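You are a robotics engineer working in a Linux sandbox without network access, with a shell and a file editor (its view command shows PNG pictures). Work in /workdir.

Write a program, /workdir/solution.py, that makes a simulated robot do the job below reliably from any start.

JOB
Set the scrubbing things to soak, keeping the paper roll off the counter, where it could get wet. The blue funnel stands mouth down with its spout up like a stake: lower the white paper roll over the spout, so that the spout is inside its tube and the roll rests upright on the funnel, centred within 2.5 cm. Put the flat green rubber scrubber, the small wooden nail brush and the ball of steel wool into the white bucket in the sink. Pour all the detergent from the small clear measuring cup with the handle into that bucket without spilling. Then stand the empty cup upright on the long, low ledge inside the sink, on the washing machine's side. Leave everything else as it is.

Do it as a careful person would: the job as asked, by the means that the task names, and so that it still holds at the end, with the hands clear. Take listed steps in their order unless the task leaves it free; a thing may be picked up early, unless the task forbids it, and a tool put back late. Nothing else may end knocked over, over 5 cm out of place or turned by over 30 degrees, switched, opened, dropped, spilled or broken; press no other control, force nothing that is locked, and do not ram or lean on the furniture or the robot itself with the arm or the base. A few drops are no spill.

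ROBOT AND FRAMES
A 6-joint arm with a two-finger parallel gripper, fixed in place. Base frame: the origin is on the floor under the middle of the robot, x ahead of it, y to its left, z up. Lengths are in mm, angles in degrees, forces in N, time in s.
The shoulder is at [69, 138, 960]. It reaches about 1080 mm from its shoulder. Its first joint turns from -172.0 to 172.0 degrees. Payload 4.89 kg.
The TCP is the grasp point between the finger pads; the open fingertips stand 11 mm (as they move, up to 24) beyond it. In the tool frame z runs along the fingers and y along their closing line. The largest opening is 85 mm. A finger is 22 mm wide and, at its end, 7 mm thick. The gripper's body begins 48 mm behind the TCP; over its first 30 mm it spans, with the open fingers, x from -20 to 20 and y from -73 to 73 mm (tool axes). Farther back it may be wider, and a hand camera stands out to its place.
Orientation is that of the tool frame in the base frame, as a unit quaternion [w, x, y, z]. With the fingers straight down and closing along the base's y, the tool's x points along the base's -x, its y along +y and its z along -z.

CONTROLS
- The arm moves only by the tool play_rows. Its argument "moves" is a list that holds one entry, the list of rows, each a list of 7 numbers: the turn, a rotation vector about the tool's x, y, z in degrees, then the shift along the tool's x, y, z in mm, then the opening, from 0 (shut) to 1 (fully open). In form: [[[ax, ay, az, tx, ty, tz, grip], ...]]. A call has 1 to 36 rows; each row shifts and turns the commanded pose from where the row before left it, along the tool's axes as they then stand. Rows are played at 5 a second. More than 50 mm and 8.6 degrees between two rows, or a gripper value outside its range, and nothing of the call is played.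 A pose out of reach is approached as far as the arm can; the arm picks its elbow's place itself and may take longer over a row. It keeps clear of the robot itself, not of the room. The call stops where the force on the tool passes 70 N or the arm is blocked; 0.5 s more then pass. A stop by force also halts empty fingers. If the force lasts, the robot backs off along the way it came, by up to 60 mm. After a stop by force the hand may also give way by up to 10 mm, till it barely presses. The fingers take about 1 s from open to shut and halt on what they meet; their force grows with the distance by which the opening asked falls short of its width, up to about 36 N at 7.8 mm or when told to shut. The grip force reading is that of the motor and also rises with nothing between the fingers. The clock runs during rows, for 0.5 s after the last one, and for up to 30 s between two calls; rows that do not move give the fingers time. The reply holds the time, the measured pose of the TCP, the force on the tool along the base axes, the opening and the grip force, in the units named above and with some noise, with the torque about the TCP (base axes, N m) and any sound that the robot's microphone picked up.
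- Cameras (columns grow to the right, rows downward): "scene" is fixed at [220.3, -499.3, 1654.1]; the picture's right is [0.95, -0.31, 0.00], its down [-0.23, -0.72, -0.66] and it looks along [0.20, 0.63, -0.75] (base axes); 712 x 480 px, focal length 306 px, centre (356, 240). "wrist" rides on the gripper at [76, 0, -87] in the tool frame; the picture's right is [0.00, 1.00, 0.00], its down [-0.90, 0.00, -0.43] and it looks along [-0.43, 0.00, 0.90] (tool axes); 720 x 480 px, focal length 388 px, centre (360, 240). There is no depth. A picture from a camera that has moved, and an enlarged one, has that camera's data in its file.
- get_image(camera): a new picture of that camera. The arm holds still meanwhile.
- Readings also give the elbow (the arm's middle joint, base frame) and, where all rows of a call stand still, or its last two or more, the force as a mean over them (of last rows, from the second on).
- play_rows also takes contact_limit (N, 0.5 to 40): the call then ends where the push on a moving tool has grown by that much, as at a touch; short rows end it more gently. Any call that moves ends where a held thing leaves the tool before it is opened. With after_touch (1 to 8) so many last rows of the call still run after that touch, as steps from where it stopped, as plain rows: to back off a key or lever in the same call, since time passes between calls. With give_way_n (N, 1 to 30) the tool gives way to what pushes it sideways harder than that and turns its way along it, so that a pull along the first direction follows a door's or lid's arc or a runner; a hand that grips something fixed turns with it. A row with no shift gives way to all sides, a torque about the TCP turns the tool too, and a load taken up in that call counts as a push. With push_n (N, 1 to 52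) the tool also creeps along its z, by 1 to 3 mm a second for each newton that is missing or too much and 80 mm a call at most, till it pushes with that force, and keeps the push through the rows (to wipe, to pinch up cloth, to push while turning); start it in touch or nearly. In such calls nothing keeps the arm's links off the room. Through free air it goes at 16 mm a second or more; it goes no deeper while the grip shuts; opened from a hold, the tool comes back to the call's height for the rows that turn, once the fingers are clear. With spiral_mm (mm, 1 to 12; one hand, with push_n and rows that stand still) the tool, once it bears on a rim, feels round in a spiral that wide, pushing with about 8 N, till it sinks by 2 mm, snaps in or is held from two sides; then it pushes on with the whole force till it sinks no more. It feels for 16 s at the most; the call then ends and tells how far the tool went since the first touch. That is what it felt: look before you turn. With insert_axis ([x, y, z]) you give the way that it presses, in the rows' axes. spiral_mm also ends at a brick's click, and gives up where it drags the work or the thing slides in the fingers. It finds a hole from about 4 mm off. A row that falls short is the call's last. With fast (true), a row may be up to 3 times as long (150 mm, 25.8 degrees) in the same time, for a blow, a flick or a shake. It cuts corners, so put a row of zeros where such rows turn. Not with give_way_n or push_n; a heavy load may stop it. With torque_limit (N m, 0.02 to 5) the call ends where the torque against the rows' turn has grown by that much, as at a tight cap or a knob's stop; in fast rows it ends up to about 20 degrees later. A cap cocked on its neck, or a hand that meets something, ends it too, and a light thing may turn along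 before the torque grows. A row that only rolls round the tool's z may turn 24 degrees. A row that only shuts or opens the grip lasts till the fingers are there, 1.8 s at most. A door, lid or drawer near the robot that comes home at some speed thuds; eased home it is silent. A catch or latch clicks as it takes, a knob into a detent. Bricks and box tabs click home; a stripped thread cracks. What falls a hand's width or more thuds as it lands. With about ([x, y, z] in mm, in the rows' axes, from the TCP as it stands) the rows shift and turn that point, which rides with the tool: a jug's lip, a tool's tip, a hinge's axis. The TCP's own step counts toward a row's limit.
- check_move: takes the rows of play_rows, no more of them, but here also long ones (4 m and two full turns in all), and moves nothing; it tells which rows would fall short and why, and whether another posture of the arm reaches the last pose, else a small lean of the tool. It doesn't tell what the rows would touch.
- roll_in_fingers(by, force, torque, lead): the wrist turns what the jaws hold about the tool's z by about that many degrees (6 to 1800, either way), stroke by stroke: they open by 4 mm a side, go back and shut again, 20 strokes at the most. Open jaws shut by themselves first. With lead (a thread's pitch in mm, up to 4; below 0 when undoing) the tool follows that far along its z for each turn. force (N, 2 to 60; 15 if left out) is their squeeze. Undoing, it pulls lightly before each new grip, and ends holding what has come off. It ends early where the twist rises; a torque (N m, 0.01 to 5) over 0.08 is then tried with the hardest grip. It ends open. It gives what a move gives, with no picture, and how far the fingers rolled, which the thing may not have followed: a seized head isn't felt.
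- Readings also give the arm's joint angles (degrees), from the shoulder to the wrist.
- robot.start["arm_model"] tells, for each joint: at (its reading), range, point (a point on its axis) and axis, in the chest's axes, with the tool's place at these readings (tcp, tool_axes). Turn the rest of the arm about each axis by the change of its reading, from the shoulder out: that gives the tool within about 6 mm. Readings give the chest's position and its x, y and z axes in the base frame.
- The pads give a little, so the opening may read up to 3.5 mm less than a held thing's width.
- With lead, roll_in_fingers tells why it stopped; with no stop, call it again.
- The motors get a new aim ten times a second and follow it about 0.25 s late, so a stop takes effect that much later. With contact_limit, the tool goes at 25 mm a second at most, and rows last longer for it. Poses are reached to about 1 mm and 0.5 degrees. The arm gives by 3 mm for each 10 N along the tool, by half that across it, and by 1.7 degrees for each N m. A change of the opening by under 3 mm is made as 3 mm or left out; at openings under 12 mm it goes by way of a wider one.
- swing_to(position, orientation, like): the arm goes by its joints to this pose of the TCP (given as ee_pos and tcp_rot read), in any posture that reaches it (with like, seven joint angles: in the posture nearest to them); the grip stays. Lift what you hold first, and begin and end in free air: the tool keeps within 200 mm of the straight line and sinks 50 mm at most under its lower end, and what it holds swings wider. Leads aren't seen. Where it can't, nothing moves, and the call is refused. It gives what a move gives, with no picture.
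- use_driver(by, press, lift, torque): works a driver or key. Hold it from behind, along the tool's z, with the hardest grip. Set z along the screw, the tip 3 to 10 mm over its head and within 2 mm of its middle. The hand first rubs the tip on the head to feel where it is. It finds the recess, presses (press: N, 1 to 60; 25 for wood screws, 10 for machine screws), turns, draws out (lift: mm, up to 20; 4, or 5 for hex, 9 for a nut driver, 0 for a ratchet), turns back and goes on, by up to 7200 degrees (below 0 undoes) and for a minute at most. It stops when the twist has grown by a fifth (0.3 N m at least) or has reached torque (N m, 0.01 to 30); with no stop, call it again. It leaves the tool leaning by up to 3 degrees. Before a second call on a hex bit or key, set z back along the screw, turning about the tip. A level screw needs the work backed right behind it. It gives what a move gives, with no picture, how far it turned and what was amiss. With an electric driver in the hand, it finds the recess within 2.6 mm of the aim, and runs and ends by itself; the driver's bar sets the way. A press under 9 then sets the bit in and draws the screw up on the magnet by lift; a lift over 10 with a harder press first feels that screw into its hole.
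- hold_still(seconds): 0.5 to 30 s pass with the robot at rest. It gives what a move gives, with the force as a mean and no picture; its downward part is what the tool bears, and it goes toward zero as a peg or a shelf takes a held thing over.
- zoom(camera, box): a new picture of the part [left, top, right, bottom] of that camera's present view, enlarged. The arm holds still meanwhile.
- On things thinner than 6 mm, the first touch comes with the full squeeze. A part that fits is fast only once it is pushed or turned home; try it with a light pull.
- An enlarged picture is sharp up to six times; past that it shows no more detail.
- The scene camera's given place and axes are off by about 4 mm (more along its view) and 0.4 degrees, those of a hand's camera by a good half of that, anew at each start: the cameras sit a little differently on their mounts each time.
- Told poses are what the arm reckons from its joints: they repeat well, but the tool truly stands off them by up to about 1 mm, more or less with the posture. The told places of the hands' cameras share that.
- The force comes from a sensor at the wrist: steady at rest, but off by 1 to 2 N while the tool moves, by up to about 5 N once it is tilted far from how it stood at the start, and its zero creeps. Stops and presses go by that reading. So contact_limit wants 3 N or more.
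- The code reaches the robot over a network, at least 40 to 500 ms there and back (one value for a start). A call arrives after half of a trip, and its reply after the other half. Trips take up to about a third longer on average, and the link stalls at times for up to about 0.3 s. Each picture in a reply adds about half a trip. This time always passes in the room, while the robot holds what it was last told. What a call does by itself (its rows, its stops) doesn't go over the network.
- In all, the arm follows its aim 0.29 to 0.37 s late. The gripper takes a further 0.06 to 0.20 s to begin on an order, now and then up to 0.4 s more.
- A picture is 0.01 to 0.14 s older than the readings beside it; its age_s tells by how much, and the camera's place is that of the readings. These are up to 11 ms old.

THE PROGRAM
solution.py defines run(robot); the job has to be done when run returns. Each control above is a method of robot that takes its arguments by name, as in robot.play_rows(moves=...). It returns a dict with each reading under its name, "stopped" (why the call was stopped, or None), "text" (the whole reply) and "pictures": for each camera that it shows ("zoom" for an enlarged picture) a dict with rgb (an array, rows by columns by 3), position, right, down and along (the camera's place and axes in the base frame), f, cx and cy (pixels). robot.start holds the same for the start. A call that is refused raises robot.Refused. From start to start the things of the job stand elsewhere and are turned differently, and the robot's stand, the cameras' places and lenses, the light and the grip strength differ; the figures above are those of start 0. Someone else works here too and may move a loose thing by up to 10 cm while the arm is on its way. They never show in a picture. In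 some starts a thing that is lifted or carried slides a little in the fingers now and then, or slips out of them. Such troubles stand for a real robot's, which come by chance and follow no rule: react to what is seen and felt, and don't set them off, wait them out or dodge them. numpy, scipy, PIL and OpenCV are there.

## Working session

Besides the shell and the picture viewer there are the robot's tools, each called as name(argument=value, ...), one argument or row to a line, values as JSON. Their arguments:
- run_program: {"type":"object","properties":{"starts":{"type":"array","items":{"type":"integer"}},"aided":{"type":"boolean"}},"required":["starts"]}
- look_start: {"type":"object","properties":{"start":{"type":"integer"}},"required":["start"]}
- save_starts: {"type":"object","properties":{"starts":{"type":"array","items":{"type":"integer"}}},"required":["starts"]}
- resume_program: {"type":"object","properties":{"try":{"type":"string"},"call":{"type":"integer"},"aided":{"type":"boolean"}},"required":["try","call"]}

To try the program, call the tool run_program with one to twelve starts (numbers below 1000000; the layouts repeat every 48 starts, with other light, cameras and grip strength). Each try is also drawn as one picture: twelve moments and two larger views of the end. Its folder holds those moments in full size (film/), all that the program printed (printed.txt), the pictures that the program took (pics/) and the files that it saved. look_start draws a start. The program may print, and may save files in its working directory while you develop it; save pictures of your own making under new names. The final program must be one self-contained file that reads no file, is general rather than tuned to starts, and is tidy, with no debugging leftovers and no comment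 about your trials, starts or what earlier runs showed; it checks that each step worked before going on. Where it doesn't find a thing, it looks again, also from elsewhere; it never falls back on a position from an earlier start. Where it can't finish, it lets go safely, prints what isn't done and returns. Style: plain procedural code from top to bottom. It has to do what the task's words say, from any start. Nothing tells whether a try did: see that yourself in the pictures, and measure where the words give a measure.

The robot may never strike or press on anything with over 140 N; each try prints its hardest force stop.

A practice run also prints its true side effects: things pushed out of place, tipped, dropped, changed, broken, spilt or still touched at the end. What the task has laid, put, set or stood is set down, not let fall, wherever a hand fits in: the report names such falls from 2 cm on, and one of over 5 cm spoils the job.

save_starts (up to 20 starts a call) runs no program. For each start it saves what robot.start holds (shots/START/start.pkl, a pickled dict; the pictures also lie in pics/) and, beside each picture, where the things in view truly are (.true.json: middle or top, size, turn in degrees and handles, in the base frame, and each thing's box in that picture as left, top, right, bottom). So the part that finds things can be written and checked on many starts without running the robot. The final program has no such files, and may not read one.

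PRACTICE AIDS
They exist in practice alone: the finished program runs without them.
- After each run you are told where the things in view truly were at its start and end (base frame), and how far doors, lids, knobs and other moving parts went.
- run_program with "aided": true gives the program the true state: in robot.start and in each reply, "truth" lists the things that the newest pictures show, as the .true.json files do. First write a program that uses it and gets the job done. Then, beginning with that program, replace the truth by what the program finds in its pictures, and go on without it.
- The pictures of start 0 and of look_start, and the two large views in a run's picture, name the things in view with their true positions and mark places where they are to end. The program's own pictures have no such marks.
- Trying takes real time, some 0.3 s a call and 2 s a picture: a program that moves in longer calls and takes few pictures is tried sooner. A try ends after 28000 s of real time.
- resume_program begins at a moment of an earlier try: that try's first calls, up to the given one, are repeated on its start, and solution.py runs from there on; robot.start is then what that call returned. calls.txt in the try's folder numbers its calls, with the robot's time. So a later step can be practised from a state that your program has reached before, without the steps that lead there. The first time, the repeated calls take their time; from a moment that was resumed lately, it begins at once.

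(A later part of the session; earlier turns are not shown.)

run_program(
  starts=[122,124,125,127,128,130,131,97,98,107,116,123],
  aided=true,
)

```text
start 122: the program ran to its end; ended at 425 s after 176 calls; force stops 0; side effects: none; picture: runs/051_start122/film.png
truly, at the start (base frame, mm): kitchen roll middle [682.0, 137.0, 1029.0], turned 89.0 degrees; funnel middle [847.0, 343.0, 976.0], turned 101.0 degrees; silicone scrubber middle [452.0, 869.0, 935.0], turned -45.0 degrees; bucket middle [440.0, 553.0, 751.0], turned -39.0 degrees; nail brush middle [88.0, 660.0, 931.0], turned -66.0 degrees; steel scourer middle [178.0, 747.0, 931.0], turned -29.0 degrees; measuring cup middle [322.0, 891.0, 957.0], turned 38.0 degrees; sink ledge top [607.0, 313.0, 828.0], turned -45.0 degrees
truly, at the end (base frame, mm): kitchen roll middle [852.0, 341.0, 1086.0], turned -147.0 degrees; funnel middle [852.0, 355.0, 976.0], turned 100.0 degrees; silicone scrubber middle [384.0, 539.0, 633.0], turned -161.0 degrees; bucket middle [440.0, 553.0, 751.0], turned -39.0 degrees; nail brush middle [391.0, 619.0, 643.0], turned -165.0 degrees; steel scourer middle [466.0, 547.0, 643.0], turned -110.0 degrees; measuring cup middle [600.0, 322.0, 871.0], turned -90.0 degrees; sink ledge top [607.0, 313.0, 828.0], turned -45.0 degrees; swivel spout middle [549.0, 673.0, 1019.0], turned to 35.5 degrees (shut -35.0, open 60.0); bucket handle middle [546.0, 467.0, 886.0], turned to -0.0 degrees (shut 0.0, open 164.0); night light middle [165.0, 844.0, 1216.0], turned 45.0 degrees; cold tap handle middle [602.0, 709.0, 969.0], turned to 0.0 degrees (shut 0.0, open 80.0)
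truly, parts that move: hand soap pump slides from 0 (shut) to 9 (open) mm: -0 at the start, -0 to -0 on the way, -0 at the end; castile soap pump slides from 0 (shut) to 9 (open) mm: -0 at the start, -0 to -0 on the way, -0 at the end; swivel spout turns from -35 (shut) to 60 (open) degrees: 35.5 at the start, 35.5 to 35.5 on the way, 35.5 at the end; cold tap handle turns from 0 (shut) to 80 (open) degrees: 0 at the start, 0 to 0 on the way, 0 at the end; bucket handle turns from 0 (shut) to 164 (open) degrees: -0 at the start, -0 to -0 on the way, -0 at the end; hot tap handle turns from 0 (shut) to 80 (open) degrees: 0 at the start, 0 to 0 on the way, 0 at the end; soil level dial turns from 0 (shut) to 114 (open) degrees: 76 at the start, 76 to 76 on the way, 76 at the end; wash temperature dial turns from 0 (shut) to 114 (open) degrees: 76 at the start, 76 to 76 on the way, 76 at the end
  . trace 0.76 [ -6 -11   2] 4.0
  . trace 0.72 [ 1  1 -1] 0.72
  . held 0.51 [ 1  5  0 -1 -1  0] 2.0
  .    true tilt 1 errs [-3 -1  1] [-3  1  0] lean 35
  . held 0.53 [1 0 0 0 0 0] 1.0
  .    true tilt 1 errs [-3  0  1] [-2  0  0] lean 35
  . roll touch 8.0 0.0 0.0
  . MOVED funnel [ 194 -149  976] [ 206 -144  976]
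  . trace 0.77 [6 3 3] 4.0
  . roll off [ 5  4 58] 4.0
  .    true tilt 4 errs [-2  2  0] lean 35
  . trace 0.79 [1 0 0] 4.0
  . trace 0.76 [1 0 0] 1.0
  . roll off [ 6  4 58] 1.0
  .    true tilt 2 errs [-2  2  1] lean 24
  . last look scrubber 0.95 [0 0 0] lean 36.0 cam z 137.0
  . SLID scrubber [-13 -10  -5] 15 13.0
  . scrubber touch 10.0 limit 30
  . scrubber in bucket 0.94 [ -5  -8 -23]
  . last look brush 0.95 [-2 -1  0] lean 0.11 cam z 109.0
  . brush touch -7.0 limit 28
  . brush in bucket 0.86 [ 7  0 -7]
  . last look wool 0.73 [-1  1  0] lean 0.23 cam z 110.0
  . wool touch -2.0 limit 18
  . wool in bucket 0.66 [  0  -4 -15]
  . last look cup 0.96 [3 1 0] lean 50.0 cam z 182.0
  . turned 88.0 172.0 -122.0 -0.71 50.0 4.0
  . MOVED cup [208 609 957] [212 594 957]
  . last look cup 0.96 [1 0 0] lean 40.0 cam z 184.0
  . cup grip 0.0 40.0
  . cup left 0.0
  . cup touch -12.0 limit 30
  . cup stands 0.73 0.72 0.73

start 124: the program ran to its end; ended at 404 s after 159 calls; force stops 0; side effects: none; picture: runs/051_start124/film.png
truly, at the start (base frame, mm): kitchen roll middle [489.0, -415.0, 1029.0], turned -96.0 degrees; funnel middle [705.0, -402.0, 976.0], turned -24.0 degrees; silicone scrubber middle [885.0, 244.0, 935.0], turned -90.0 degrees; bucket middle [653.0, 55.0, 751.0], turned -84.0 degrees; nail brush middle [465.0, 390.0, 931.0], turned -19.0 degrees; steel scourer middle [603.0, 366.0, 931.0], turned 152.0 degrees; measuring cup middle [796.0, 352.0, 957.0], turned -67.0 degrees; sink ledge top [600.0, -258.0, 828.0], turned -90.0 degrees; night light middle [664.0, 430.0, 1216.0], turned 0.0 degrees; swivel spout middle [814.0, 37.0, 1019.0], turned to 35.5 degrees (shut -35.0, open 60.0)
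truly, at the end (base frame, mm): kitchen roll middle [711.0, -400.0, 1086.0], turned -94.0 degrees; funnel middle [724.0, -406.0, 976.0], turned -25.0 degrees; silicone scrubber middle [611.0, 57.0, 633.0], turned 156.0 degrees; bucket middle [653.0, 55.0, 751.0], turned -84.0 degrees; nail brush middle [633.0, 147.0, 644.0], turned -38.0 degrees; steel scourer middle [666.0, 31.0, 643.0], turned 118.0 degrees; measuring cup middle [599.0, -251.0, 871.0], turned 122.0 degrees; sink ledge top [600.0, -258.0, 828.0], turned -90.0 degrees; swivel spout middle [814.0, 37.0, 1019.0], turned to 35.5 degrees (shut -35.0, open 60.0); bucket handle middle [667.0, -80.0, 886.0], turned to -0.0 degrees (shut 0.0, open 164.0); cold tap handle middle [877.0, 25.0, 969.0], turned to 0.0 degrees (shut 0.0, open 80.0); hand soap pump middle [775.0, -239.0, 976.0], slid to -0.0 (shut 0.0, open 9.0)
truly, parts that move: swivel spout turns from -35 (shut) to 60 (open) degrees: 35.5 at the start, 35.5 to 35.5 on the way, 35.5 at the end; hand soap pump slides from 0 (shut) to 9 (open) mm: -0 at the start, -0 to -0 on the way, -0 at the end; castile soap pump slides from 0 (shut) to 9 (open) mm: -0 at the start, -0 to -0 on the way, -0 at the end; cold tap handle turns from 0 (shut) to 80 (open) degrees: 0 at the start, 0 to 0 on the way, 0 at the end; bucket handle turns from 0 (shut) to 164 (open) degrees: -0 at the start, -0 to -0 on the way, -0 at the end; hot tap handle turns from 0 (shut) to 80 (open) degrees: 0 at the start, 0 to 0 on the way, 0 at the end; soil level dial turns from 0 (shut) to 114 (open) degrees: 76 at the start, 76 to 76 on the way, 76 at the end; wash temperature dial turns from 0 (shut) to 114 (open) degrees: 76 at the start, 76 to 76 on the way, 76 at the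 end
  . trace 0.77 [-10   4   2] 2.0
  . trace 0.79 [ 0  1 -1] 0.21
  . held 0.64 [ 0 -4  0  1  1  0] 0.75
  .    true tilt 0 errs [1 3 0] [1 1 0] lean 12
  . held 0.7 [ 0 -3  0  1  1  0] 3.0
  .    true tilt 2 errs [ 1  4 -1] [ 1  2 -1] lean 12
  . roll touch 7.0 0.0 0.0
  . MOVED funnel [ 103 -142  976] [ 122 -146  976]
  . trace 0.71 [19 -4  3] 6.0
  . roll off [18 -2 58] 6.0
  .    true tilt 6 errs [0 2 1] lean 12
  . trace 0.79 [1 0 0] 6.0
  . trace 0.77 [1 0 1] 2.0
  . roll off [19 -2 58] 2.0
  .    true tilt 2 errs [0 3 1] lean 12
  . last look scrubber 0.94 [0 0 0] lean 36.0 cam z 139.0
  . SLID scrubber [ -3 -10  -1] 7 7.0
  . scrubber touch -4.0 limit 16
  . scrubber in bucket 0.94 [-2 -1 -6]
  . MOVED brush [-135  651  931] [-196  620  931]
  . last look brush 0.78 [0 0 0] lean 24.0 cam z 76.0
  . brush touch -5.0 limit 30
  . brush in bucket 0.52 [27 16 -6]
  . last look wool 0.67 [0 3 0] lean 12.0 cam z 95.0
  . wool touch -5.0 limit 18
  . wool in bucket 0.6 [  1  -5 -16]
  . last look cup 0.96 [1 0 0] lean 40.0 cam z 187.0
  . cup grip 0.26 40.0
  . cup left 0.0
  . cup touch -3.0 limit 30
  . MOVED cup [ 35 283 868] [ -3   9 871]
  . cup stands 0.65 0.62 0.64

start 125: the program ran to its end; ended at 414 s after 160 calls; force stops 0; side effects: none; picture: runs/051_start125/film.png
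truly, at the start (base frame, mm): kitchen roll middle [585.0, 100.0, 1029.0], turned 120.0 degrees; funnel middle [744.0, 216.0, 976.0], turned 95.0 degrees; silicone scrubber middle [417.0, 834.0, 935.0], turned -45.0 degrees; bucket middle [391.0, 503.0, 751.0], turned -39.0 degrees; nail brush middle [18.0, 544.0, 931.0], turned 165.0 degrees; steel scourer middle [127.0, 748.0, 931.0], turned 7.0 degrees; measuring cup middle [322.0, 910.0, 957.0], turned 148.0 degrees; sink ledge top [571.0, 277.0, 828.0], turned -45.0 degrees; night light middle [130.0, 809.0, 1216.0], turned 45.0 degrees
truly, at the end (base frame, mm): kitchen roll middle [747.0, 203.0, 1085.0], turned 125.0 degrees; funnel middle [745.0, 214.0, 976.0], turned 95.0 degrees; silicone scrubber middle [329.0, 501.0, 633.0], turned -158.0 degrees; bucket middle [391.0, 503.0, 751.0], turned -39.0 degrees; nail brush middle [371.0, 584.0, 644.0], turned 143.0 degrees; steel scourer middle [404.0, 492.0, 643.0], turned 154.0 degrees; measuring cup middle [564.0, 284.0, 871.0], turned -4.0 degrees; sink ledge top [571.0, 277.0, 828.0], turned -45.0 degrees; swivel spout middle [514.0, 638.0, 1019.0], turned to 35.5 degrees (shut -35.0, open 60.0); bucket handle middle [497.0, 418.0, 886.0], turned to -0.0 degrees (shut 0.0, open 164.0); night light middle [130.0, 809.0, 1216.0], turned 45.0 degrees; cold tap handle middle [567.0, 673.0, 969.0], turned to 0.0 degrees (shut 0.0, open 80.0); hand soap pump middle [686.0, 382.0, 976.0], slid to -0.0 (shut 0.0, open 9.0)
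truly, parts that move: hand soap pump slides from 0 (shut) to 9 (open) mm: -0 at the start, -0 to -0 on the way, -0 at the end; castile soap pump slides from 0 (shut) to 9 (open) mm: -0 at the start, -0 to -0 on the way, -0 at the end; swivel spout turns from -35 (shut) to 60 (open) degrees: 35.5 at the start, 35.5 to 35.5 on the way, 35.5 at the end; cold tap handle turns from 0 (shut) to 80 (open) degrees: 0 at the start, 0 to 0 on the way, 0 at the end; hot tap handle turns from 0 (shut) to 80 (open) degrees: 0 at the start, 0 to 0 on the way, 0 at the end; bucket handle turns from 0 (shut) to 164 (open) degrees: -0 at the start, -0 to -0 on the way, -0 at the end; soil level dial turns from 0 (shut) to 114 (open) degrees: 76 at the start, 76 to 76 on the way, 76 at the end; wash temperature dial turns from 0 (shut) to 114 (open) degrees: 76 at the start, 76 to 76 on the way, 76 at the end
  . trace 0.69 [  2 -16   2] 4.0
  . trace 0.72 [0 1 0] 0.05
  . held 0.55 [-2 -1 -1 -1  2 -1] 0.17
  .    true tilt 0 errs [0 0 3] [-2  0  2] lean 1
  . held 0.58 [-2  0 -1 -1  2 -1] 3.0
  .    true tilt 2 errs [0 0 2] [-1  1  1] lean 2
  . roll touch 10.0 0.0 0.0
  . trace 0.71 [0 0 2] 0.82
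  . roll off [ 1 -1 57] 0.82
  .    true tilt 1 errs [-1  0  1] lean 2
  . last look scrubber 0.91 [-1  0  0] lean 24.0 cam z 73.0
  . SLID scrubber [ 0 10  0] 14 15.0
  . scrubber touch -5.0 limit 30
  . scrubber in bucket 0.93 [ 0  0 -9]
  . last look brush 0.91 [0 0 0] lean 0.16 cam z 114.0
  . brush touch 5.0 limit 22
  . brush in bucket 0.44 [ 44   4 -12]
  . last look wool 0.46 [ 2 -5  0] lean 24.0 cam z 76.0
  . wool touch -0.8 limit 20
  . wool in bucket 0.63 [-3 -7 -7]
  . last look cup 0.97 [-2  0  0] lean 40.0 cam z 190.0
  . cup grip -0.26 40.0
  . cup left 0.0
  . cup touch -4.0 limit 30
  . MOVED cup [ 32 326 866] [ -1  11 871]
  . cup stands 0.62 0.64 0.65

start 127: the program ran to its end; ended at 424 s after 180 calls; force stops 0; side effects: none; picture: runs/051_start127/film.png
truly, at the start (base frame, mm): kitchen roll middle [438.0, -317.0, 1029.0], turned 170.0 degrees; funnel middle [825.0, -319.0, 976.0], turned 99.0 degrees; silicone scrubber middle [885.0, 344.0, 935.0], turned -90.0 degrees; bucket middle [653.0, 129.0, 751.0], turned -84.0 degrees; nail brush middle [394.0, 455.0, 931.0], turned -36.0 degrees; steel scourer middle [507.0, 462.0, 931.0], turned 75.0 degrees; measuring cup middle [865.0, 498.0, 957.0], turned 155.0 degrees; sink ledge top [600.0, -158.0, 828.0], turned -90.0 degrees
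truly, at the end (base frame, mm): kitchen roll middle [828.0, -335.0, 1086.0], turned -73.0 degrees; funnel middle [826.0, -327.0, 976.0], turned 99.0 degrees; silicone scrubber middle [609.0, 168.0, 633.0], turned 154.0 degrees; bucket middle [653.0, 129.0, 751.0], turned -84.0 degrees; nail brush middle [651.0, 103.0, 643.0], turned 70.0 degrees; steel scourer middle [662.0, 221.0, 650.0], turned 31.0 degrees; measuring cup middle [600.0, -146.0, 871.0], turned -134.0 degrees; sink ledge top [600.0, -158.0, 828.0], turned -90.0 degrees; swivel spout middle [814.0, 137.0, 1019.0], turned to 35.5 degrees (shut -35.0, open 60.0); bucket handle middle [667.0, -6.0, 886.0], turned to -0.0 degrees (shut 0.0, open 164.0); night light middle [664.0, 530.0, 1216.0], turned 0.0 degrees; cold tap handle middle [877.0, 125.0, 969.0], turned to 0.0 degrees (shut 0.0, open 80.0)
truly, parts that move: hand soap pump slides from 0 (shut) to 9 (open) mm: -0 at the start, -0 to -0 on the way, -0 at the end; castile soap pump slides from 0 (shut) to 9 (open) mm: -0 at the start, -0 to -0 on the way, -0 at the end; swivel spout turns from -35 (shut) to 60 (open) degrees: 35.5 at the start, 35.5 to 35.5 on the way, 35.5 at the end; cold tap handle turns from 0 (shut) to 80 (open) degrees: 0 at the start, 0 to 0 on the way, 0 at the end; bucket handle turns from 0 (shut) to 164 (open) degrees: -0 at the start, -0 to -0 on the way, -0 at the end; hot tap handle turns from 0 (shut) to 80 (open) degrees: 0 at the start, 0 to 0 on the way, 0 at the end; soil level dial turns from 0 (shut) to 114 (open) degrees: 76 at the start, 76 to 76 on the way, 76 at the end; wash temperature dial turns from 0 (shut) to 114 (open) degrees: 76 at the start, 76 to 76 on the way, 76 at the end
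  . trace 0.76 [-7 -4  1] 3.0
  . trace 0.74 [ 0  3 -3] 0.4
  . held 0.64 [-2 -4 -2  0  0 -2] 0.99
  .    true tilt 0 errs [-1  1  0] [-2 -1 -2] lean 35
  . held 0.65 [-1 -6 -2  2 -1 -2] 3.0
  .    true tilt 2 errs [ 0  3 -1] [ 1  0 -3] lean 35
  . roll touch 7.0 0.0 0.0
  . trace 0.72 [-5 -7  0] 4.0
  . roll off [-6 -6 55] 4.0
  .    true tilt 3 errs [-2  2 -2] lean 35
  . trace 0.77 [0 0 0] 4.0
  . trace 0.78 [-1  0  0] 1.0
  . roll off [-7 -6 55] 1.0
  .    true tilt 1 errs [-4  2 -2] lean 24
  . last look scrubber 0.93 [0 0 0] lean 36.0 cam z 138.0
  . SLID scrubber [  0 -11  -1] 13 13.0
  . scrubber touch -2.0 limit 30
  . scrubber in bucket 0.94 [ -4  -3 -12]
  . last look brush 0.83 [-1  1  0] lean 12.0 cam z 95.0
  . brush touch -5.0 limit 26
  . brush in bucket 0.91 [ 2  4 -6]
  . last look wool 0.73 [0 1 0] lean 12.0 cam z 94.0
  . SLID wool [ 5 -1 -8] 19 18.0
  . wool touch 0.57 limit 30
  . wool in bucket 0.45 [ -6  -2 -16]
  . last look cup 0.96 [-1  2  0] lean 40.0 cam z 173.0
  . turned -77.0 157.0 99.0 -0.87 40.0 8.0
  . MOVED cup [265 655 957] [265 629 957]
  . last look cup 0.96 [-1  0  0] lean 40.0 cam z 187.0
  . cup grip -0.0 40.0
  . cup left 0.0
  . cup touch -3.0 limit 30
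  . cup stands 0.74 0.74 0.74

start 128: the program ran to its end; ended at 506 s after 204 calls; force stops 0; side effects: none; picture: runs/051_start128/film.png
truly, at the start (base frame, mm): kitchen roll middle [435.0, -389.0, 1029.0], turned -160.0 degrees; funnel middle [897.0, -372.0, 976.0], turned -107.0 degrees; silicone scrubber middle [885.0, 294.0, 935.0], turned -90.0 degrees; bucket middle [653.0, 108.0, 751.0], turned -84.0 degrees; nail brush middle [485.0, 409.0, 931.0], turned 25.0 degrees; steel scourer middle [666.0, 390.0, 931.0], turned 12.0 degrees; measuring cup middle [890.0, 392.0, 957.0], turned 134.0 degrees; sink ledge top [600.0, -208.0, 828.0], turned -90.0 degrees
truly, at the end (base frame, mm): kitchen roll middle [898.0, -372.0, 1085.0], turned -167.0 degrees; funnel middle [896.0, -379.0, 976.0], turned -107.0 degrees; silicone scrubber middle [613.0, 88.0, 633.0], turned 159.0 degrees; bucket middle [653.0, 108.0, 751.0], turned -84.0 degrees; nail brush middle [621.0, 188.0, 643.0], turned 140.0 degrees; steel scourer middle [666.0, 51.0, 643.0], turned -57.0 degrees; measuring cup middle [604.0, -203.0, 871.0], turned -45.0 degrees; swivel spout middle [814.0, 87.0, 1019.0], turned to 35.5 degrees (shut -35.0, open 60.0); bucket handle middle [667.0, -27.0, 886.0], turned to -0.0 degrees (shut 0.0, open 164.0); cold tap handle middle [877.0, 75.0, 969.0], turned to 0.0 degrees (shut 0.0, open 80.0); hand soap pump middle [775.0, -186.0, 976.0], slid to -0.0 (shut 0.0, open 9.0)
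truly, parts that move: hand soap pump slides from 0 (shut) to 9 (open) mm: -0 at the start, -0 to -0 on the way, -0 at the end; castile soap pump slides from 0 (shut) to 9 (open) mm: -0 at the start, -0 to -0 on the way, -0 at the end; swivel spout turns from -35 (shut) to 60 (open) degrees: 35.5 at the start, 35.5 to 35.5 on the way, 35.5 at the end; cold tap handle turns from 0 (shut) to 80 (open) degrees: 0 at the start, 0 to 0 on the way, 0 at the end; bucket handle turns from 0 (shut) to 164 (open) degrees: -0 at the start, -0 to -0 on the way, -0 at the end; hot tap handle turns from 0 (shut) to 80 (open) degrees: 0 at the start, 0 to 0 on the way, 0 at the end; soil level dial turns from 0 (shut) to 114 (open) degrees: 76 at the start, 76 to 76 on the way, 76 at the end; wash temperature dial turns from 0 (shut) to 114 (open) degrees: 76 at the start, 76 to 76 on the way, 76 at the end
  . trace 0.73 [-9 -4  1] 3.0
  . trace 0.78 [-2  2 -2] 0.37
  . held 0.55 [-1  1 -2  0 -1 -2] 0.65
  .    true tilt 0 errs [0 1 0] [ 0  1 -2] lean 45
  . held 0.49 [ 9  7 -6  2 -2 -6] 1.0
  .    true tilt 1 errs [-2  0  3] [ 3  2 -3] lean 45
  . held 0.48 [0 1 0 0 0 0] 1.0
  .    true tilt 3 errs [ 3  3 -3] [ 3  3 -3] lean 44
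  . miss 66.0
  . miss 77.0
  . roll touch 14.0 0.0 -11.0
  . trace 0.19 [-19   0   5] 5.0
  . trace 0.32 [ 2  9 -3] 4.0
  . roll off [ 0  0 55] 12.0
  .    true tilt 10 errs [ 1  3 -3] lean 40
  . trace 0.76 [-3 -6  1] 10.0
  . MOVED roll [ 301 -183 1084] [ 297 -164 1085]
  . trace 0.74 [ 0  2 -1] 1.0
  . roll off [-3 -5 55] 1.0
  .    true tilt 1 errs [ 0  1 -1] lean 45
  . MOVED scrubber [284 502 935] [287 471 935]
  . last look scrubber 0.84 [-14  28   0] lean 36.0 cam z 50.0
trouble: the scrubber has been moved
  . last look scrubber 0.85 [0 0 0] lean 36.0 cam z 134.0
  . SLID scrubber [ -2 -10  -3] 7 7.0
  . scrubber touch -3.0 limit 22
  . scrubber in bucket 0.94 [-2 -2 -7]
  . last look brush 0.91 [1 0 0] lean 12.0 cam z 91.0
  . brush touch -3.0 limit 16
  . brush in bucket 0.91 [-3 -1 -4]
  . last look wool 0.76 [0 1 0] lean 0.47 cam z 106.0
  . wool touch -3.0 limit 16
  . wool in bucket 0.57 [ -1  -4 -17]
  . last look cup 0.92 [-1  2  0] lean 30.0 cam z 166.0
  . turned -55.0 135.0 80.0 -0.71 30.0 0.0
  . last look cup 0.94 [-3  0  0] lean 40.0 cam z 183.0
  . cup grip -0.0 40.0
  . SLID cup [-3  0  8] 7 0.33
  . cup left 0.0
  . cup touch -9.0 limit 30
  . MOVED cup [ 16 351 875] [  3   5 871]
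  . cup stands 0.76 0.24 0.8

start 130: the program ran to its end; ended at 388 s after 149 calls; force stops 0; side effects: none; picture: runs/051_start130/film.png
truly, at the start (base frame, mm): kitchen roll middle [430.0, -332.0, 1029.0], turned -157.0 degrees; funnel middle [676.0, -389.0, 976.0], turned -89.0 degrees; silicone scrubber middle [835.0, 294.0, 935.0], turned -90.0 degrees; bucket middle [603.0, 91.0, 751.0], turned -84.0 degrees; nail brush middle [364.0, 426.0, 931.0], turned 85.0 degrees; steel scourer middle [441.0, 405.0, 931.0], turned -98.0 degrees; measuring cup middle [768.0, 443.0, 957.0], turned -87.0 degrees; sink ledge top [550.0, -208.0, 828.0], turned -90.0 degrees
truly, at the end (base frame, mm): kitchen roll middle [676.0, -382.0, 1086.0], turned -172.0 degrees; funnel middle [676.0, -390.0, 976.0], turned -89.0 degrees; silicone scrubber middle [558.0, 134.0, 633.0], turned 158.0 degrees; bucket middle [603.0, 91.0, 751.0], turned -84.0 degrees; nail brush middle [608.0, 71.0, 643.0], turned -111.0 degrees; steel scourer middle [545.0, 143.0, 657.0], turned 19.0 degrees; measuring cup middle [590.0, -201.0, 871.0], turned 136.0 degrees; sink ledge top [550.0, -208.0, 828.0], turned -90.0 degrees; swivel spout middle [764.0, 87.0, 1019.0], turned to 35.5 degrees (shut -35.0, open 60.0); bucket handle middle [617.0, -44.0, 886.0], turned to -0.0 degrees (shut 0.0, open 164.0); night light middle [614.0, 480.0, 1216.0], turned 0.0 degrees; cold tap handle middle [827.0, 75.0, 969.0], turned to 0.0 degrees (shut 0.0, open 80.0)
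truly, parts that move: hand soap pump slides from 0 (shut) to 9 (open) mm: -0 at the start, -0 to -0 on the way, -0 at the end; castile soap pump slides from 0 (shut) to 9 (open) mm: -0 at the start, -0 to -0 on the way, -0 at the end; swivel spout turns from -35 (shut) to 60 (open) degrees: 35.5 at the start, 35.5 to 35.5 on the way, 35.5 at the end; cold tap handle turns from 0 (shut) to 80 (open) degrees: 0 at the start, 0 to 0 on the way, 0 at the end; bucket handle turns from 0 (shut) to 164 (open) degrees: -0 at the start, -0 to -0 on the way, -0 at the end; hot tap handle turns from 0 (shut) to 80 (open) degrees: 0 at the start, 0 to 0 on the way, 0 at the end; soil level dial turns from 0 (shut) to 114 (open) degrees: 76 at the start, 76 to 76 on the way, 76 at the end; wash temperature dial turns from 0 (shut) to 114 (open) degrees: 76 at the start, 76 to 76 on the way, 76 at the end
  . trace 0.6 [-24  13   4] 7.0
  . trace 0.75 [-1  0 -2] 0.24
  . held 0.62 [13 -5  0  3 -1  0] 3.0
  .    true tilt 3 errs [-6  2 -1] [ 2 -1 -1] lean 12
  . held 0.56 [-1 -3  2 -2 -1  2] 3.0
  .    true tilt 2 errs [ 2 -1 -2] [ 0 -3  0] lean 10
  . roll touch 6.0 0.0 0.0
  . trace 0.8 [-2 -1  3] 0.81
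  . roll off [-2 -1 58] 0.81
  .    true tilt 1 errs [-1 -1  1] lean 9
  . last look scrubber 0.94 [-1  0  0] lean 24.0 cam z 74.0
  . SLID scrubber [ 0 10 -1] 13 15.0
  . scrubber touch -3.0 limit 30
  . scrubber in bucket 0.92 [ -1   0 -11]
  . last look brush 0.91 [0 0 0] lean 12.0 cam z 98.0
  . brush touch -5.0 limit 20
  . brush in bucket 0.87 [ 3  2 -5]
  . MOVED wool [-111  614  931] [-21 628 931]
  . last look wool 0.67 [ 0 -1  0] lean 12.0 cam z 97.0
  . wool touch -1.0 limit 20
  . wool in bucket 0.43 [ 17   7 -23]
  . last look cup 0.97 [-1  0  0] lean 40.0 cam z 191.0
  . cup grip -0.0 40.0
  . cup left 0.0
  . cup touch -4.0 limit 26
  . MOVED cup [ 53 336 867] [ 40   9 871]
  . cup stands 0.73 0.75 0.74

start 131: the program ran to its end; ended at 428 s after 176 calls; force stops 0; side effects: none; picture: runs/051_start131/film.png
truly, at the start (base frame, mm): kitchen roll middle [536.0, -399.0, 1029.0], turned -82.0 degrees; funnel middle [850.0, -398.0, 976.0], turned -165.0 degrees; silicone scrubber middle [885.0, 244.0, 935.0], turned -90.0 degrees; bucket middle [653.0, 29.0, 751.0], turned -84.0 degrees; nail brush middle [412.0, 312.0, 931.0], turned 94.0 degrees; steel scourer middle [571.0, 375.0, 931.0], turned 9.0 degrees; measuring cup middle [836.0, 379.0, 957.0], turned 18.0 degrees; night light middle [664.0, 430.0, 1216.0], turned 0.0 degrees
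truly, at the end (base frame, mm): kitchen roll middle [861.0, -396.0, 1085.0], turned -76.0 degrees; funnel middle [851.0, -401.0, 976.0], turned -165.0 degrees; silicone scrubber middle [617.0, 68.0, 633.0], turned 145.0 degrees; bucket middle [653.0, 29.0, 751.0], turned -84.0 degrees; nail brush middle [647.0, 108.0, 656.0], turned -97.0 degrees; steel scourer middle [634.0, 7.0, 643.0], turned -163.0 degrees; measuring cup middle [606.0, -246.0, 871.0], turned -120.0 degrees; sink ledge top [600.0, -258.0, 828.0], turned -90.0 degrees; swivel spout middle [814.0, 37.0, 1019.0], turned to 35.5 degrees (shut -35.0, open 60.0); bucket handle middle [667.0, -106.0, 886.0], turned to -0.0 degrees (shut 0.0, open 164.0); cold tap handle middle [877.0, 25.0, 969.0], turned to 0.0 degrees (shut 0.0, open 80.0)
truly, parts that move: hand soap pump slides from 0 (shut) to 9 (open) mm: -0 at the start, -0 to -0 on the way, -0 at the end; castile soap pump slides from 0 (shut) to 9 (open) mm: -0 at the start, -0 to -0 on the way, -0 at the end; swivel spout turns from -35 (shut) to 60 (open) degrees: 35.5 at the start, 35.5 to 35.5 on the way, 35.5 at the end; cold tap handle turns from 0 (shut) to 80 (open) degrees: 0 at the start, 0 to 0 on the way, 0 at the end; hot tap handle turns from 0 (shut) to 80 (open) degrees: 0 at the start, 0 to 0 on the way, 0 at the end; bucket handle turns from 0 (shut) to 164 (open) degrees: -0 at the start, -0 to -0 on the way, -0 at the end; soil level dial turns from 0 (shut) to 114 (open) degrees: 76 at the start, 76 to 76 on the way, 76 at the end
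  . trace 0.67 [-27 -15   4] 8.0
  . trace 0.74 [-3  0 -3] 0.15
  . held 0.47 [ 2 18 -5  1 -1 -5] 4.0
  .    true tilt 3 errs [ 0 -5  2] [ 1  4 -3] lean 45
  . held 0.58 [-6 13 -7 -1 -2 -7] 3.0
  .    true tilt 3 errs [ 3 -6  6] [ 0  0 -1] lean 45
  . held 0.58 [-1 -1  0 -1  0  0] 0.34
  .    true tilt 0 errs [ 0 -1 -1] [-1 -1 -1] lean 46
  . roll touch 5.0 0.0 0.0
  . trace 0.73 [-4 -3  1] 5.0
  . roll off [-4 -3 56] 5.0
  .    true tilt 4 errs [-3  0 -1] lean 47
  . trace 0.77 [2 0 0] 4.0
  . trace 0.74 [0 0 0] 0.94
  . roll off [-2 -2 55] 0.94
  .    true tilt 1 errs [-2  0 -1] lean 35
  . last look scrubber 0.95 [0 1 0] lean 36.0 cam z 140.0
  . SLID scrubber [ -3 -10  -1] 12 12.0
  . scrubber touch -3.0 limit 26
  . scrubber in bucket 0.94 [ -3  -1 -10]
  . last look brush 0.88 [-1  0  0] lean 0.26 cam z 116.0
  . brush touch 0.19 limit 30
  . brush in bucket 0.89 [  4  10 -22]
  . last look wool 0.64 [0 2 0] lean 12.0 cam z 98.0
  . SLID wool [ 3  0 -8] 19 19.0
  . wool touch -4.0 limit 16
  . wool in bucket 0.59 [ -5   2 -11]
  . last look cup 0.97 [1 2 0] lean 50.0 cam z 171.0
  . turned 67.0 -167.0 -100.0 -0.26 50.0 inf
  . last look cup 0.96 [2 0 0] lean 40.0 cam z 188.0
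  . cup grip -0.26 40.0
  . cup left 0.0
  . cup touch -13.0 limit 30
  . MOVED cup [ 30 258 867] [  4  14 871]
  . cup stands 0.72 0.61 0.72

start 97: the program ran to its end; ended at 337 s after 147 calls; force stops 0; side effects: none; picture: runs/051_start97/film.png
truly, at the start (base frame, mm): kitchen roll middle [499.0, -373.0, 1029.0], turned 84.0 degrees; funnel middle [688.0, -350.0, 976.0], turned 161.0 degrees; silicone scrubber middle [885.0, 294.0, 935.0], turned -90.0 degrees; bucket middle [653.0, 79.0, 751.0], turned -84.0 degrees; nail brush middle [439.0, 370.0, 931.0], turned -10.0 degrees; steel scourer middle [676.0, 398.0, 931.0], turned -146.0 degrees; measuring cup middle [855.0, 432.0, 957.0], turned -71.0 degrees; sink ledge top [600.0, -208.0, 828.0], turned -90.0 degrees
truly, at the end (base frame, mm): kitchen roll middle [698.0, -355.0, 1085.0], turned 71.0 degrees; funnel middle [688.0, -352.0, 976.0], turned 161.0 degrees; silicone scrubber middle [607.0, 115.0, 633.0], turned 153.0 degrees; bucket middle [652.0, 79.0, 751.0], turned -84.0 degrees; nail brush middle [700.0, 154.0, 644.0], turned 88.0 degrees; steel scourer middle [651.0, 59.0, 643.0], turned 135.0 degrees; measuring cup middle [596.0, -198.0, 871.0], turned 131.0 degrees; sink ledge top [600.0, -208.0, 828.0], turned -90.0 degrees; swivel spout middle [814.0, 87.0, 1019.0], turned to 35.5 degrees (shut -35.0, open 60.0); bucket handle middle [667.0, -56.0, 886.0], turned to -0.0 degrees (shut 0.0, open 164.0); cold tap handle middle [877.0, 75.0, 969.0], turned to 0.0 degrees (shut 0.0, open 80.0)
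truly, parts that move: hand soap pump slides from 0 (shut) to 9 (open) mm: -0 at the start, -0 to -0 on the way, -0 at the end; castile soap pump slides from 0 (shut) to 9 (open) mm: -0 at the start, -0 to -0 on the way, -0 at the end; swivel spout turns from -35 (shut) to 60 (open) degrees: 35.5 at the start, 35.5 to 35.5 on the way, 35.5 at the end; cold tap handle turns from 0 (shut) to 80 (open) degrees: 0 at the start, 0 to 0 on the way, 0 at the end; hot tap handle turns from 0 (shut) to 80 (open) degrees: 0 at the start, 0 to 0 on the way, 0 at the end; bucket handle turns from 0 (shut) to 164 (open) degrees: -0 at the start, -0 to -0 on the way, -0 at the end; soil level dial turns from 0 (shut) to 114 (open) degrees: 76 at the start, 76 to 76 on the way, 76 at the end; wash temperature dial turns from 0 (shut) to 114 (open) degrees: 76 at the start, 76 to 76 on the way, 76 at the end
  . trace 0.77 [-10  -5   1] 3.0
  . trace 0.7 [ 1 -3  0] 0.4
  . held 0.49 [ 1 -4  0  1  1  0] 1.0
  .    true tilt 1 errs [-1  1  1] [0 0 1] lean 12
  . held 0.56 [ 0 -4  1  0  1  1] 3.0
  .    true tilt 3 errs [-2  2  0] [-1  0  1] lean 12
  . roll touch 7.0 0.0 0.0
  . trace 0.81 [ 2 -4  2] 0.13
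  . roll off [ 1 -4 57] 0.13
  .    true tilt 0 errs [0 1 1] lean 12
  . last look scrubber 0.94 [0 0 0] lean 36.0 cam z 138.0
  . SLID scrubber [ -5 -10  -2] 13 12.0
  . scrubber touch -0.58 limit 28
  . scrubber in bucket 0.93 [ -1  -1 -13]
  . last look brush 0.94 [0 0 0] lean 0.26 cam z 111.0
  . brush touch -7.0 limit 30
  . brush in bucket 0.45 [ 54   5 -13]
  . last look wool 0.73 [0 1 0] lean 0.23 cam z 110.0
  . wool touch -3.0 limit 28
  . wool in bucket 0.64 [  2  -1 -16]
  . last look cup 0.95 [ 2 -1  0] lean 40.0 cam z 186.0
  . cup grip 0.26 40.0
  . cup left 0.0
  . cup touch -4.0 limit 30
  . MOVED cup [ 54 329 867] [ -2  11 871]
  . cup stands 0.69 0.57 0.69

start 98: the program ran to its end; ended at 383 s after 163 calls; force stops 0; side effects: none; picture: runs/051_start98/film.png
truly, at the start (base frame, mm): kitchen roll middle [414.0, -481.0, 1029.0], turned 47.0 degrees; funnel middle [661.0, -476.0, 976.0], turned 66.0 degrees; silicone scrubber middle [885.0, 194.0, 935.0], turned -90.0 degrees; bucket middle [653.0, -21.0, 751.0], turned -84.0 degrees; nail brush middle [418.0, 302.0, 931.0], turned 120.0 degrees; steel scourer middle [535.0, 343.0, 931.0], turned -177.0 degrees; measuring cup middle [879.0, 320.0, 957.0], turned 163.0 degrees; sink ledge top [600.0, -308.0, 828.0], turned -90.0 degrees
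truly, at the end (base frame, mm): kitchen roll middle [654.0, -486.0, 1085.0], turned 35.0 degrees; funnel middle [660.0, -479.0, 976.0], turned 66.0 degrees; silicone scrubber middle [619.0, 20.0, 633.0], turned 145.0 degrees; bucket middle [653.0, -21.0, 751.0], turned -84.0 degrees; nail brush middle [647.0, 72.0, 654.0], turned 99.0 degrees; steel scourer middle [592.0, -54.0, 643.0], turned 80.0 degrees; measuring cup middle [601.0, -298.0, 871.0], turned -49.0 degrees; swivel spout middle [814.0, -13.0, 1019.0], turned to 35.5 degrees (shut -35.0, open 60.0); bucket handle middle [667.0, -156.0, 886.0], turned to -0.0 degrees (shut 0.0, open 164.0); night light middle [664.0, 380.0, 1216.0], turned 0.0 degrees; cold tap handle middle [877.0, -25.0, 969.0], turned to 0.0 degrees (shut 0.0, open 80.0)
truly, parts that move: hand soap pump slides from 0 (shut) to 9 (open) mm: -0 at the start, -0 to -0 on the way, -0 at the end; castile soap pump slides from 0 (shut) to 9 (open) mm: -0 at the start, -0 to -0 on the way, -0 at the end; swivel spout turns from -35 (shut) to 60 (open) degrees: 35.5 at the start, 35.5 to 35.5 on the way, 35.5 at the end; cold tap handle turns from 0 (shut) to 80 (open) degrees: 0 at the start, 0 to 0 on the way, 0 at the end; hot tap handle turns from 0 (shut) to 80 (open) degrees: 0 at the start, 0 to 0 on the way, 0 at the end; bucket handle turns from 0 (shut) to 164 (open) degrees: -0 at the start, -0 to -0 on the way, -0 at the end; soil level dial turns from 0 (shut) to 114 (open) degrees: 76 at the start, 76 to 76 on the way, 76 at the end; wash temperature dial turns from 0 (shut) to 114 (open) degrees: 76 at the start, 76 to 76 on the way, 76 at the end
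  . trace 0.72 [-8  1  1] 2.0
  . trace 0.64 [ 1  1 -1] 0.61
  . held 0.56 [-1 -2  1 -2  0  1] 0.37
  .    true tilt 0 errs [ 1  1 -2] [-1  0 -1] lean 24
  . held 0.58 [-3 -2  0  0  0  0] 2.0
  .    true tilt 2 errs [ 0  1 -2] [-1  0 -2] lean 24
  . roll touch 5.0 0.0 0.0
  . trace 0.75 [ 0 -3  1] 1.0
  . roll off [ 0 -2 56] 1.0
  .    true tilt 1 errs [-1  2  0] lean 24
  . last look scrubber 0.95 [-1  0  0] lean 36.0 cam z 138.0
  . SLID scrubber [ -3 -10  -2] 12 12.0
  . scrubber touch -3.0 limit 16
  . scrubber in bucket 0.94 [ -3   3 -11]
  . last look brush 0.93 [-1  0  0] lean 12.0 cam z 94.0
  . brush touch -12.0 limit 28
  . brush in bucket 0.89 [  6  11 -14]
  . last look wool 0.48 [ 1 -5  0] lean 24.0 cam z 74.0
  . wool touch -4.0 limit 16
  . wool in bucket 0.49 [  7  -9 -27]
  . last look cup 0.97 [0 2 0] lean 40.0 cam z 172.0
  . turned -86.0 166.0 102.0 -0.97 40.0 4.0
  . MOVED cup [279 628 957] [275 614 957]
  . last look cup 0.97 [-1  1  0] lean 40.0 cam z 186.0
  . cup grip -0.26 40.0
  . cup left 0.0
  . cup touch -4.0 limit 30
  . MOVED cup [ 54 330 867] [  0  10 871]
  . cup stands 0.65 0.64 0.68

start 107: the program ran to its end; ended at 384 s after 147 calls; force stops 0; side effects: none; picture: runs/051_start107/film.png
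truly, at the start (base frame, mm): kitchen roll middle [171.0, -564.0, 1029.0], turned 129.0 degrees; funnel middle [443.0, -788.0, 976.0], turned -103.0 degrees; silicone scrubber middle [904.0, -346.0, 935.0], turned -135.0 degrees; bucket middle [559.0, -328.0, 751.0], turned -46.0 degrees; nail brush middle [653.0, 91.0, 931.0], turned 57.0 degrees; steel scourer middle [699.0, -11.0, 931.0], turned 177.0 degrees; measuring cup middle [866.0, -122.0, 957.0], turned -178.0 degrees; sink ledge top [348.0, -501.0, 828.0], turned -135.0 degrees; hand soap pump middle [452.0, -614.0, 976.0], slid to -0.0 (shut 0.0, open 9.0); soil level dial middle [90.0, -732.0, 1024.0], turned to 76.0 degrees (shut 0.0, open 114.0)
truly, at the end (base frame, mm): kitchen roll middle [446.0, -783.0, 1085.0], turned -103.0 degrees; funnel middle [442.0, -795.0, 976.0], turned -103.0 degrees; silicone scrubber middle [487.0, -321.0, 633.0], turned 24.0 degrees; bucket middle [559.0, -329.0, 751.0], turned -46.0 degrees; nail brush middle [493.0, -262.0, 653.0], turned 103.0 degrees; steel scourer middle [569.0, -326.0, 643.0], turned 24.0 degrees; measuring cup middle [353.0, -497.0, 871.0], turned 0.0 degrees; sink ledge top [348.0, -501.0, 828.0], turned -135.0 degrees; swivel spout middle [709.0, -443.0, 1019.0], turned to 35.5 degrees (shut -35.0, open 60.0); bucket handle middle [653.0, -428.0, 886.0], turned to -0.0 degrees (shut 0.0, open 164.0); cold tap handle middle [744.0, -496.0, 969.0], turned to 0.0 degrees (shut 0.0, open 80.0)
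truly, parts that move: hand soap pump slides from 0 (shut) to 9 (open) mm: -0 at the start, -0 to -0 on the way, -0 at the end; soil level dial turns from 0 (shut) to 114 (open) degrees: 76 at the start, 76 to 76 on the way, 76 at the end; castile soap pump slides from 0 (shut) to 9 (open) mm: -0 at the start, -0 to -0 on the way, -0 at the end; swivel spout turns from -35 (shut) to 60 (open) degrees: 35.5 at the start, 35.5 to 35.5 on the way, 35.5 at the end; cold tap handle turns from 0 (shut) to 80 (open) degrees: 0 at the start, 0 to 0 on the way, 0 at the end; bucket handle turns from 0 (shut) to 164 (open) degrees: -0 at the start, -0 to -0 on the way, -0 at the end; hot tap handle turns from 0 (shut) to 80 (open) degrees: 0 at the start, 0 to 0 on the way, 0 at the end; wash temperature dial turns from 0 (shut) to 114 (open) degrees: 76 at the start, 76 to 76 on the way, 76 at the end
  . trace 0.77 [-4  5  0] 1.0
  . trace 0.74 [ 3  2 -1] 0.29
  . held 0.64 [ 1 -5 -1 -1  0 -1] 0.69
  .    true tilt 1 errs [-2  2  0] [-2 -1 -1] lean 35
  . held 0.61 [ 2 -4 -1 -1  1 -1] 3.0
  .    true tilt 2 errs [-2  2 -1] [-2  0 -2] lean 34
  . roll touch 6.0 0.0 0.0
  . trace 0.75 [-1 -4  0] 1.0
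  . roll off [-1 -4 55] 1.0
  .    true tilt 1 errs [-2  1 -1] lean 35
  . last look scrubber 0.95 [0 1 0] lean 36.0 cam z 135.0
  . SLID scrubber [ -2 -10  -1] 21 21.0
  . scrubber touch -3.0 limit 4
  . scrubber in bucket 0.93 [ -1   0 -17]
  . last look brush 0.9 [0 0 0] lean 12.0 cam z 93.0
  . brush touch -7.0 limit 12
  . brush in bucket 0.91 [ -5   5 -21]
  . last look wool 0.72 [0 1 0] lean 0.11 cam z 108.0
  . wool touch -3.0 limit 2
  . wool in bucket 0.58 [  3   7 -26]
  . last look cup 0.96 [-1  0  0] lean 40.0 cam z 183.0
  . cup grip -0.0 40.0
  . MOVED wool [ 24 268 651] [ 31 280 643]
  . cup left 0.0
  . cup touch -2.0 limit 30
  . cup stands 0.85 0.86 0.85

start 116: the program ran to its end; ended at 412 s after 175 calls; force stops 0; side effects: none; picture: runs/051_start116/film.png
truly, at the start (base frame, mm): kitchen roll middle [464.0, -532.0, 1029.0], turned 96.0 degrees; funnel middle [712.0, -509.0, 976.0], turned 40.0 degrees; silicone scrubber middle [835.0, 144.0, 935.0], turned -90.0 degrees; bucket middle [603.0, -54.0, 751.0], turned -84.0 degrees; nail brush middle [414.0, 307.0, 931.0], turned -8.0 degrees; steel scourer middle [622.0, 279.0, 931.0], turned -12.0 degrees; measuring cup middle [755.0, 297.0, 957.0], turned 156.0 degrees; sink ledge top [550.0, -358.0, 828.0], turned -90.0 degrees; night light middle [614.0, 330.0, 1216.0], turned 0.0 degrees
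truly, at the end (base frame, mm): kitchen roll middle [710.0, -509.0, 1085.0], turned -139.0 degrees; funnel middle [719.0, -503.0, 976.0], turned 41.0 degrees; silicone scrubber middle [591.0, 9.0, 633.0], turned 130.0 degrees; bucket middle [603.0, -54.0, 751.0], turned -84.0 degrees; nail brush middle [579.0, 18.0, 657.0], turned 78.0 degrees; steel scourer middle [544.0, -80.0, 643.0], turned -74.0 degrees; measuring cup middle [551.0, -348.0, 871.0], turned -133.0 degrees; sink ledge top [550.0, -358.0, 828.0], turned -90.0 degrees; swivel spout middle [764.0, -63.0, 1019.0], turned to 35.5 degrees (shut -35.0, open 60.0); bucket handle middle [617.0, -189.0, 886.0], turned to -0.0 degrees (shut 0.0, open 164.0); cold tap handle middle [827.0, -75.0, 969.0], turned to 0.0 degrees (shut 0.0, open 80.0); hand soap pump middle [725.0, -348.0, 976.0], slid to -0.0 (shut 0.0, open 9.0)
truly, parts that move: hand soap pump slides from 0 (shut) to 9 (open) mm: -0 at the start, -0 to -0 on the way, -0 at the end; castile soap pump slides from 0 (shut) to 9 (open) mm: -0 at the start, -0 to -0 on the way, -0 at the end; swivel spout turns from -35 (shut) to 60 (open) degrees: 35.5 at the start, 35.5 to 35.5 on the way, 35.5 at the end; cold tap handle turns from 0 (shut) to 80 (open) degrees: 0 at the start, 0 to 0 on the way, 0 at the end; hot tap handle turns from 0 (shut) to 80 (open) degrees: 0 at the start, 0 to 0 on the way, 0 at the end; bucket handle turns from 0 (shut) to 164 (open) degrees: -0 at the start, -0 to -0 on the way, -0 at the end; soil level dial turns from 0 (shut) to 114 (open) degrees: 76 at the start, 76 to 76 on the way, 76 at the end; wash temperature dial turns from 0 (shut) to 114 (open) degrees: 76 at the start, 76 to 76 on the way, 76 at the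 end
  . trace 0.78 [ 3 12  2] 3.0
  . trace 0.79 [-2  1 -2] 0.1
  . held 0.7 [ 4  4 -1  2  0 -1] 0.74
  .    true tilt 0 errs [ 0 -1  0] [ 2  1 -1] lean 24
  . held 0.66 [ 3  2  0  0 -2  0] 3.0
  .    true tilt 2 errs [ 0 -3  0] [ 2 -3  0] lean 24
  . roll touch 7.0 0.0 0.0
  . trace 0.81 [6 1 2] 0.39
  . roll off [ 6  2 57] 0.39
  .    true tilt 0 errs [-1 -3  1] lean 24
  . MOVED scrubber [282 503 935] [274 474 934]
  . last look scrubber 0.85 [-1  0  0] lean 36.0 cam z 137.0
  . SLID scrubber [ -4 -10  -1] 18 21.0
  . scrubber touch -2.0 limit 16
  . scrubber in bucket 0.94 [  2   2 -17]
  . MOVED brush [-139  665  931] [-109  655  931]
  . last look brush 0.84 [ 1 -1  0] lean 28.0 cam z 112.0
  . SLID brush [  1  13 -10] 90 9.0
  . brush touch 6.0 limit 30
  . brush in bucket 0.56 [ -5   4 -27]
  . last look wool 0.6 [1 1 0] lean 12.0 cam z 96.0
  . wool touch -7.0 limit 10
  . wool in bucket 0.55 [  4   0 -21]
  . last look cup 0.96 [0 1 0] lean 30.0 cam z 171.0
  . turned -77.0 157.0 80.0 -0.71 30.0 1.0
  . MOVED cup [202 656 957] [202 626 957]
  . last look cup 0.97 [0 0 0] lean 40.0 cam z 185.0
  . cup grip -0.0 40.0
  . cup left 0.0
  . cup touch -5.0 limit 30
  . MOVED cup [ 62 339 868] [ -1  10 871]
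  . cup stands 0.66 0.67 0.7

start 123: the program ran to its end; ended at 701 s after 282 calls; force stops 0; side effects: none; picture: runs/051_start123/film.png
truly, at the start (base frame, mm): kitchen roll middle [58.0, -738.0, 1029.0], turned -90.0 degrees; funnel middle [200.0, -875.0, 976.0], turned 130.0 degrees; silicone scrubber middle [834.0, -559.0, 935.0], turned -135.0 degrees; bucket middle [536.0, -528.0, 751.0], turned -129.0 degrees; nail brush middle [600.0, -105.0, 931.0], turned -39.0 degrees; steel scourer middle [655.0, -252.0, 931.0], turned -62.0 degrees; measuring cup middle [824.0, -403.0, 957.0], turned 43.0 degrees; sink ledge top [277.0, -713.0, 828.0], turned -135.0 degrees
truly, at the end (base frame, mm): kitchen roll middle [201.0, -881.0, 1086.0], turned 33.0 degrees; funnel middle [196.0, -877.0, 976.0], turned 130.0 degrees; silicone scrubber middle [556.0, -458.0, 633.0], turned 112.0 degrees; bucket middle [536.0, -528.0, 751.0], turned -129.0 degrees; nail brush middle [511.0, -513.0, 643.0], turned 165.0 degrees; steel scourer middle [590.0, -490.0, 655.0], turned -97.0 degrees; measuring cup middle [284.0, -709.0, 871.0], turned -180.0 degrees; sink ledge top [277.0, -713.0, 828.0], turned -135.0 degrees; swivel spout middle [638.0, -655.0, 1019.0], turned to 35.5 degrees (shut -35.0, open 60.0); bucket handle middle [450.0, -634.0, 886.0], turned to -0.0 degrees (shut 0.0, open 164.0); night light middle [809.0, -271.0, 1216.0], turned -45.0 degrees; cold tap handle middle [673.0, -708.0, 969.0], turned to 0.0 degrees (shut 0.0, open 80.0); hand soap pump middle [414.0, -823.0, 976.0], slid to -0.0 (shut 0.0, open 9.0)
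truly, parts that move: hand soap pump slides from 0 (shut) to 9 (open) mm: -0 at the start, -0 to -0 on the way, -0 at the end; swivel spout turns from -35 (shut) to 60 (open) degrees: 35.5 at the start, 35.5 to 35.5 on the way, 35.5 at the end; cold tap handle turns from 0 (shut) to 80 (open) degrees: 0 at the start, 0 to 0 on the way, 0 at the end; bucket handle turns from 0 (shut) to 164 (open) degrees: -0 at the start, -0 to -0 on the way, -0 at the end; hot tap handle turns from 0 (shut) to 80 (open) degrees: 0 at the start, 0 to 0 on the way, 0 at the end; castile soap pump slides from 0 (shut) to 9 (open) mm: -0 at the start, -0 to -0 on the way, -0 at the end; soil level dial turns from 0 (shut) to 114 (open) degrees: 76 at the start, 76 to 76 on the way, 76 at the end; wash temperature dial turns from 0 (shut) to 114 (open) degrees: 76 at the start, 76 to 76 on the way, 76 at the end
  . trace 0.71 [-9 -2  1] 3.0
  . trace 0.78 [-2  2 -1] 0.15
  . held 0.52 [-2 13 -3  0  0 -3] 3.0
  .    true tilt 1 errs [ 2 -2  2] [ 1  5 -2] lean 45
  . held 0.48 [-3 -5 -1  0 -3 -1] 2.0
  .    true tilt 3 errs [ 1  4 -2] [ 0  0 -3] lean 45
  . miss 67.0
  . roll touch 4.0 0.0 11.0
  . trace 0.73 [ -3 -15   1] 5.0
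  . roll off [-4 -4 56] 5.0
  .    true tilt 6 errs [ 0 -2 -1] lean 45
  . trace 0.75 [-1 -1  1] 6.0
  . trace 0.75 [ 1 -1 -1] 2.0
  . roll off [-4 -6 56] 2.0
  .    true tilt 2 errs [-1 -2 -1] lean 35
  . last look scrubber 0.94 [0 0 0] lean 24.0 cam z 136.0
  . SLID scrubber [ -1 -10  -2] 15 15.0
  . scrubber touch -2.0 limit 14
  . scrubber in bucket 0.95 [  1   0 -12]
  . MOVED brush [-202  660  931] [-220  661  931]
  . MOVED brush [-220  661  931] [-185  657  931]
  . MOVED brush [-185  657  931] [-199  662  932]
  . MOVED brush [-199  662  932] [-217  662  932]
  . MOVED brush [-217  662  932] [-235  670  931]
  . MOVED brush [-235  670  931] [-220  672  932]
trouble: the hand cannot be set on the brush
  . MOVED brush [-220  672  932] [-193  656  931]
trouble: the hand cannot be set on the brush
  . last look brush 0.42 [-5 -4  0] lean 37.0 cam z 140.0
  . SLID brush [ 2 -7 -6] 177 25.0
  . brush touch -1.0 limit 14
  . brush in bucket 0.82 [  7 -11 -11]
  . last look wool 0.69 [-2  0  0] lean 0.41 cam z 109.0
  . wool touch -3.0 limit 16
  . wool in bucket 0.51 [  1  -4 -21]
  . last look cup 0.96 [ 2 -1  0] lean 40.0 cam z 190.0
  . cup grip 0.0 40.0
  . cup left 0.0
  . cup touch -3.0 limit 30
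  . MOVED cup [ 56 353 866] [  2   9 871]
  . cup stands 0.79 0.8 0.79
```

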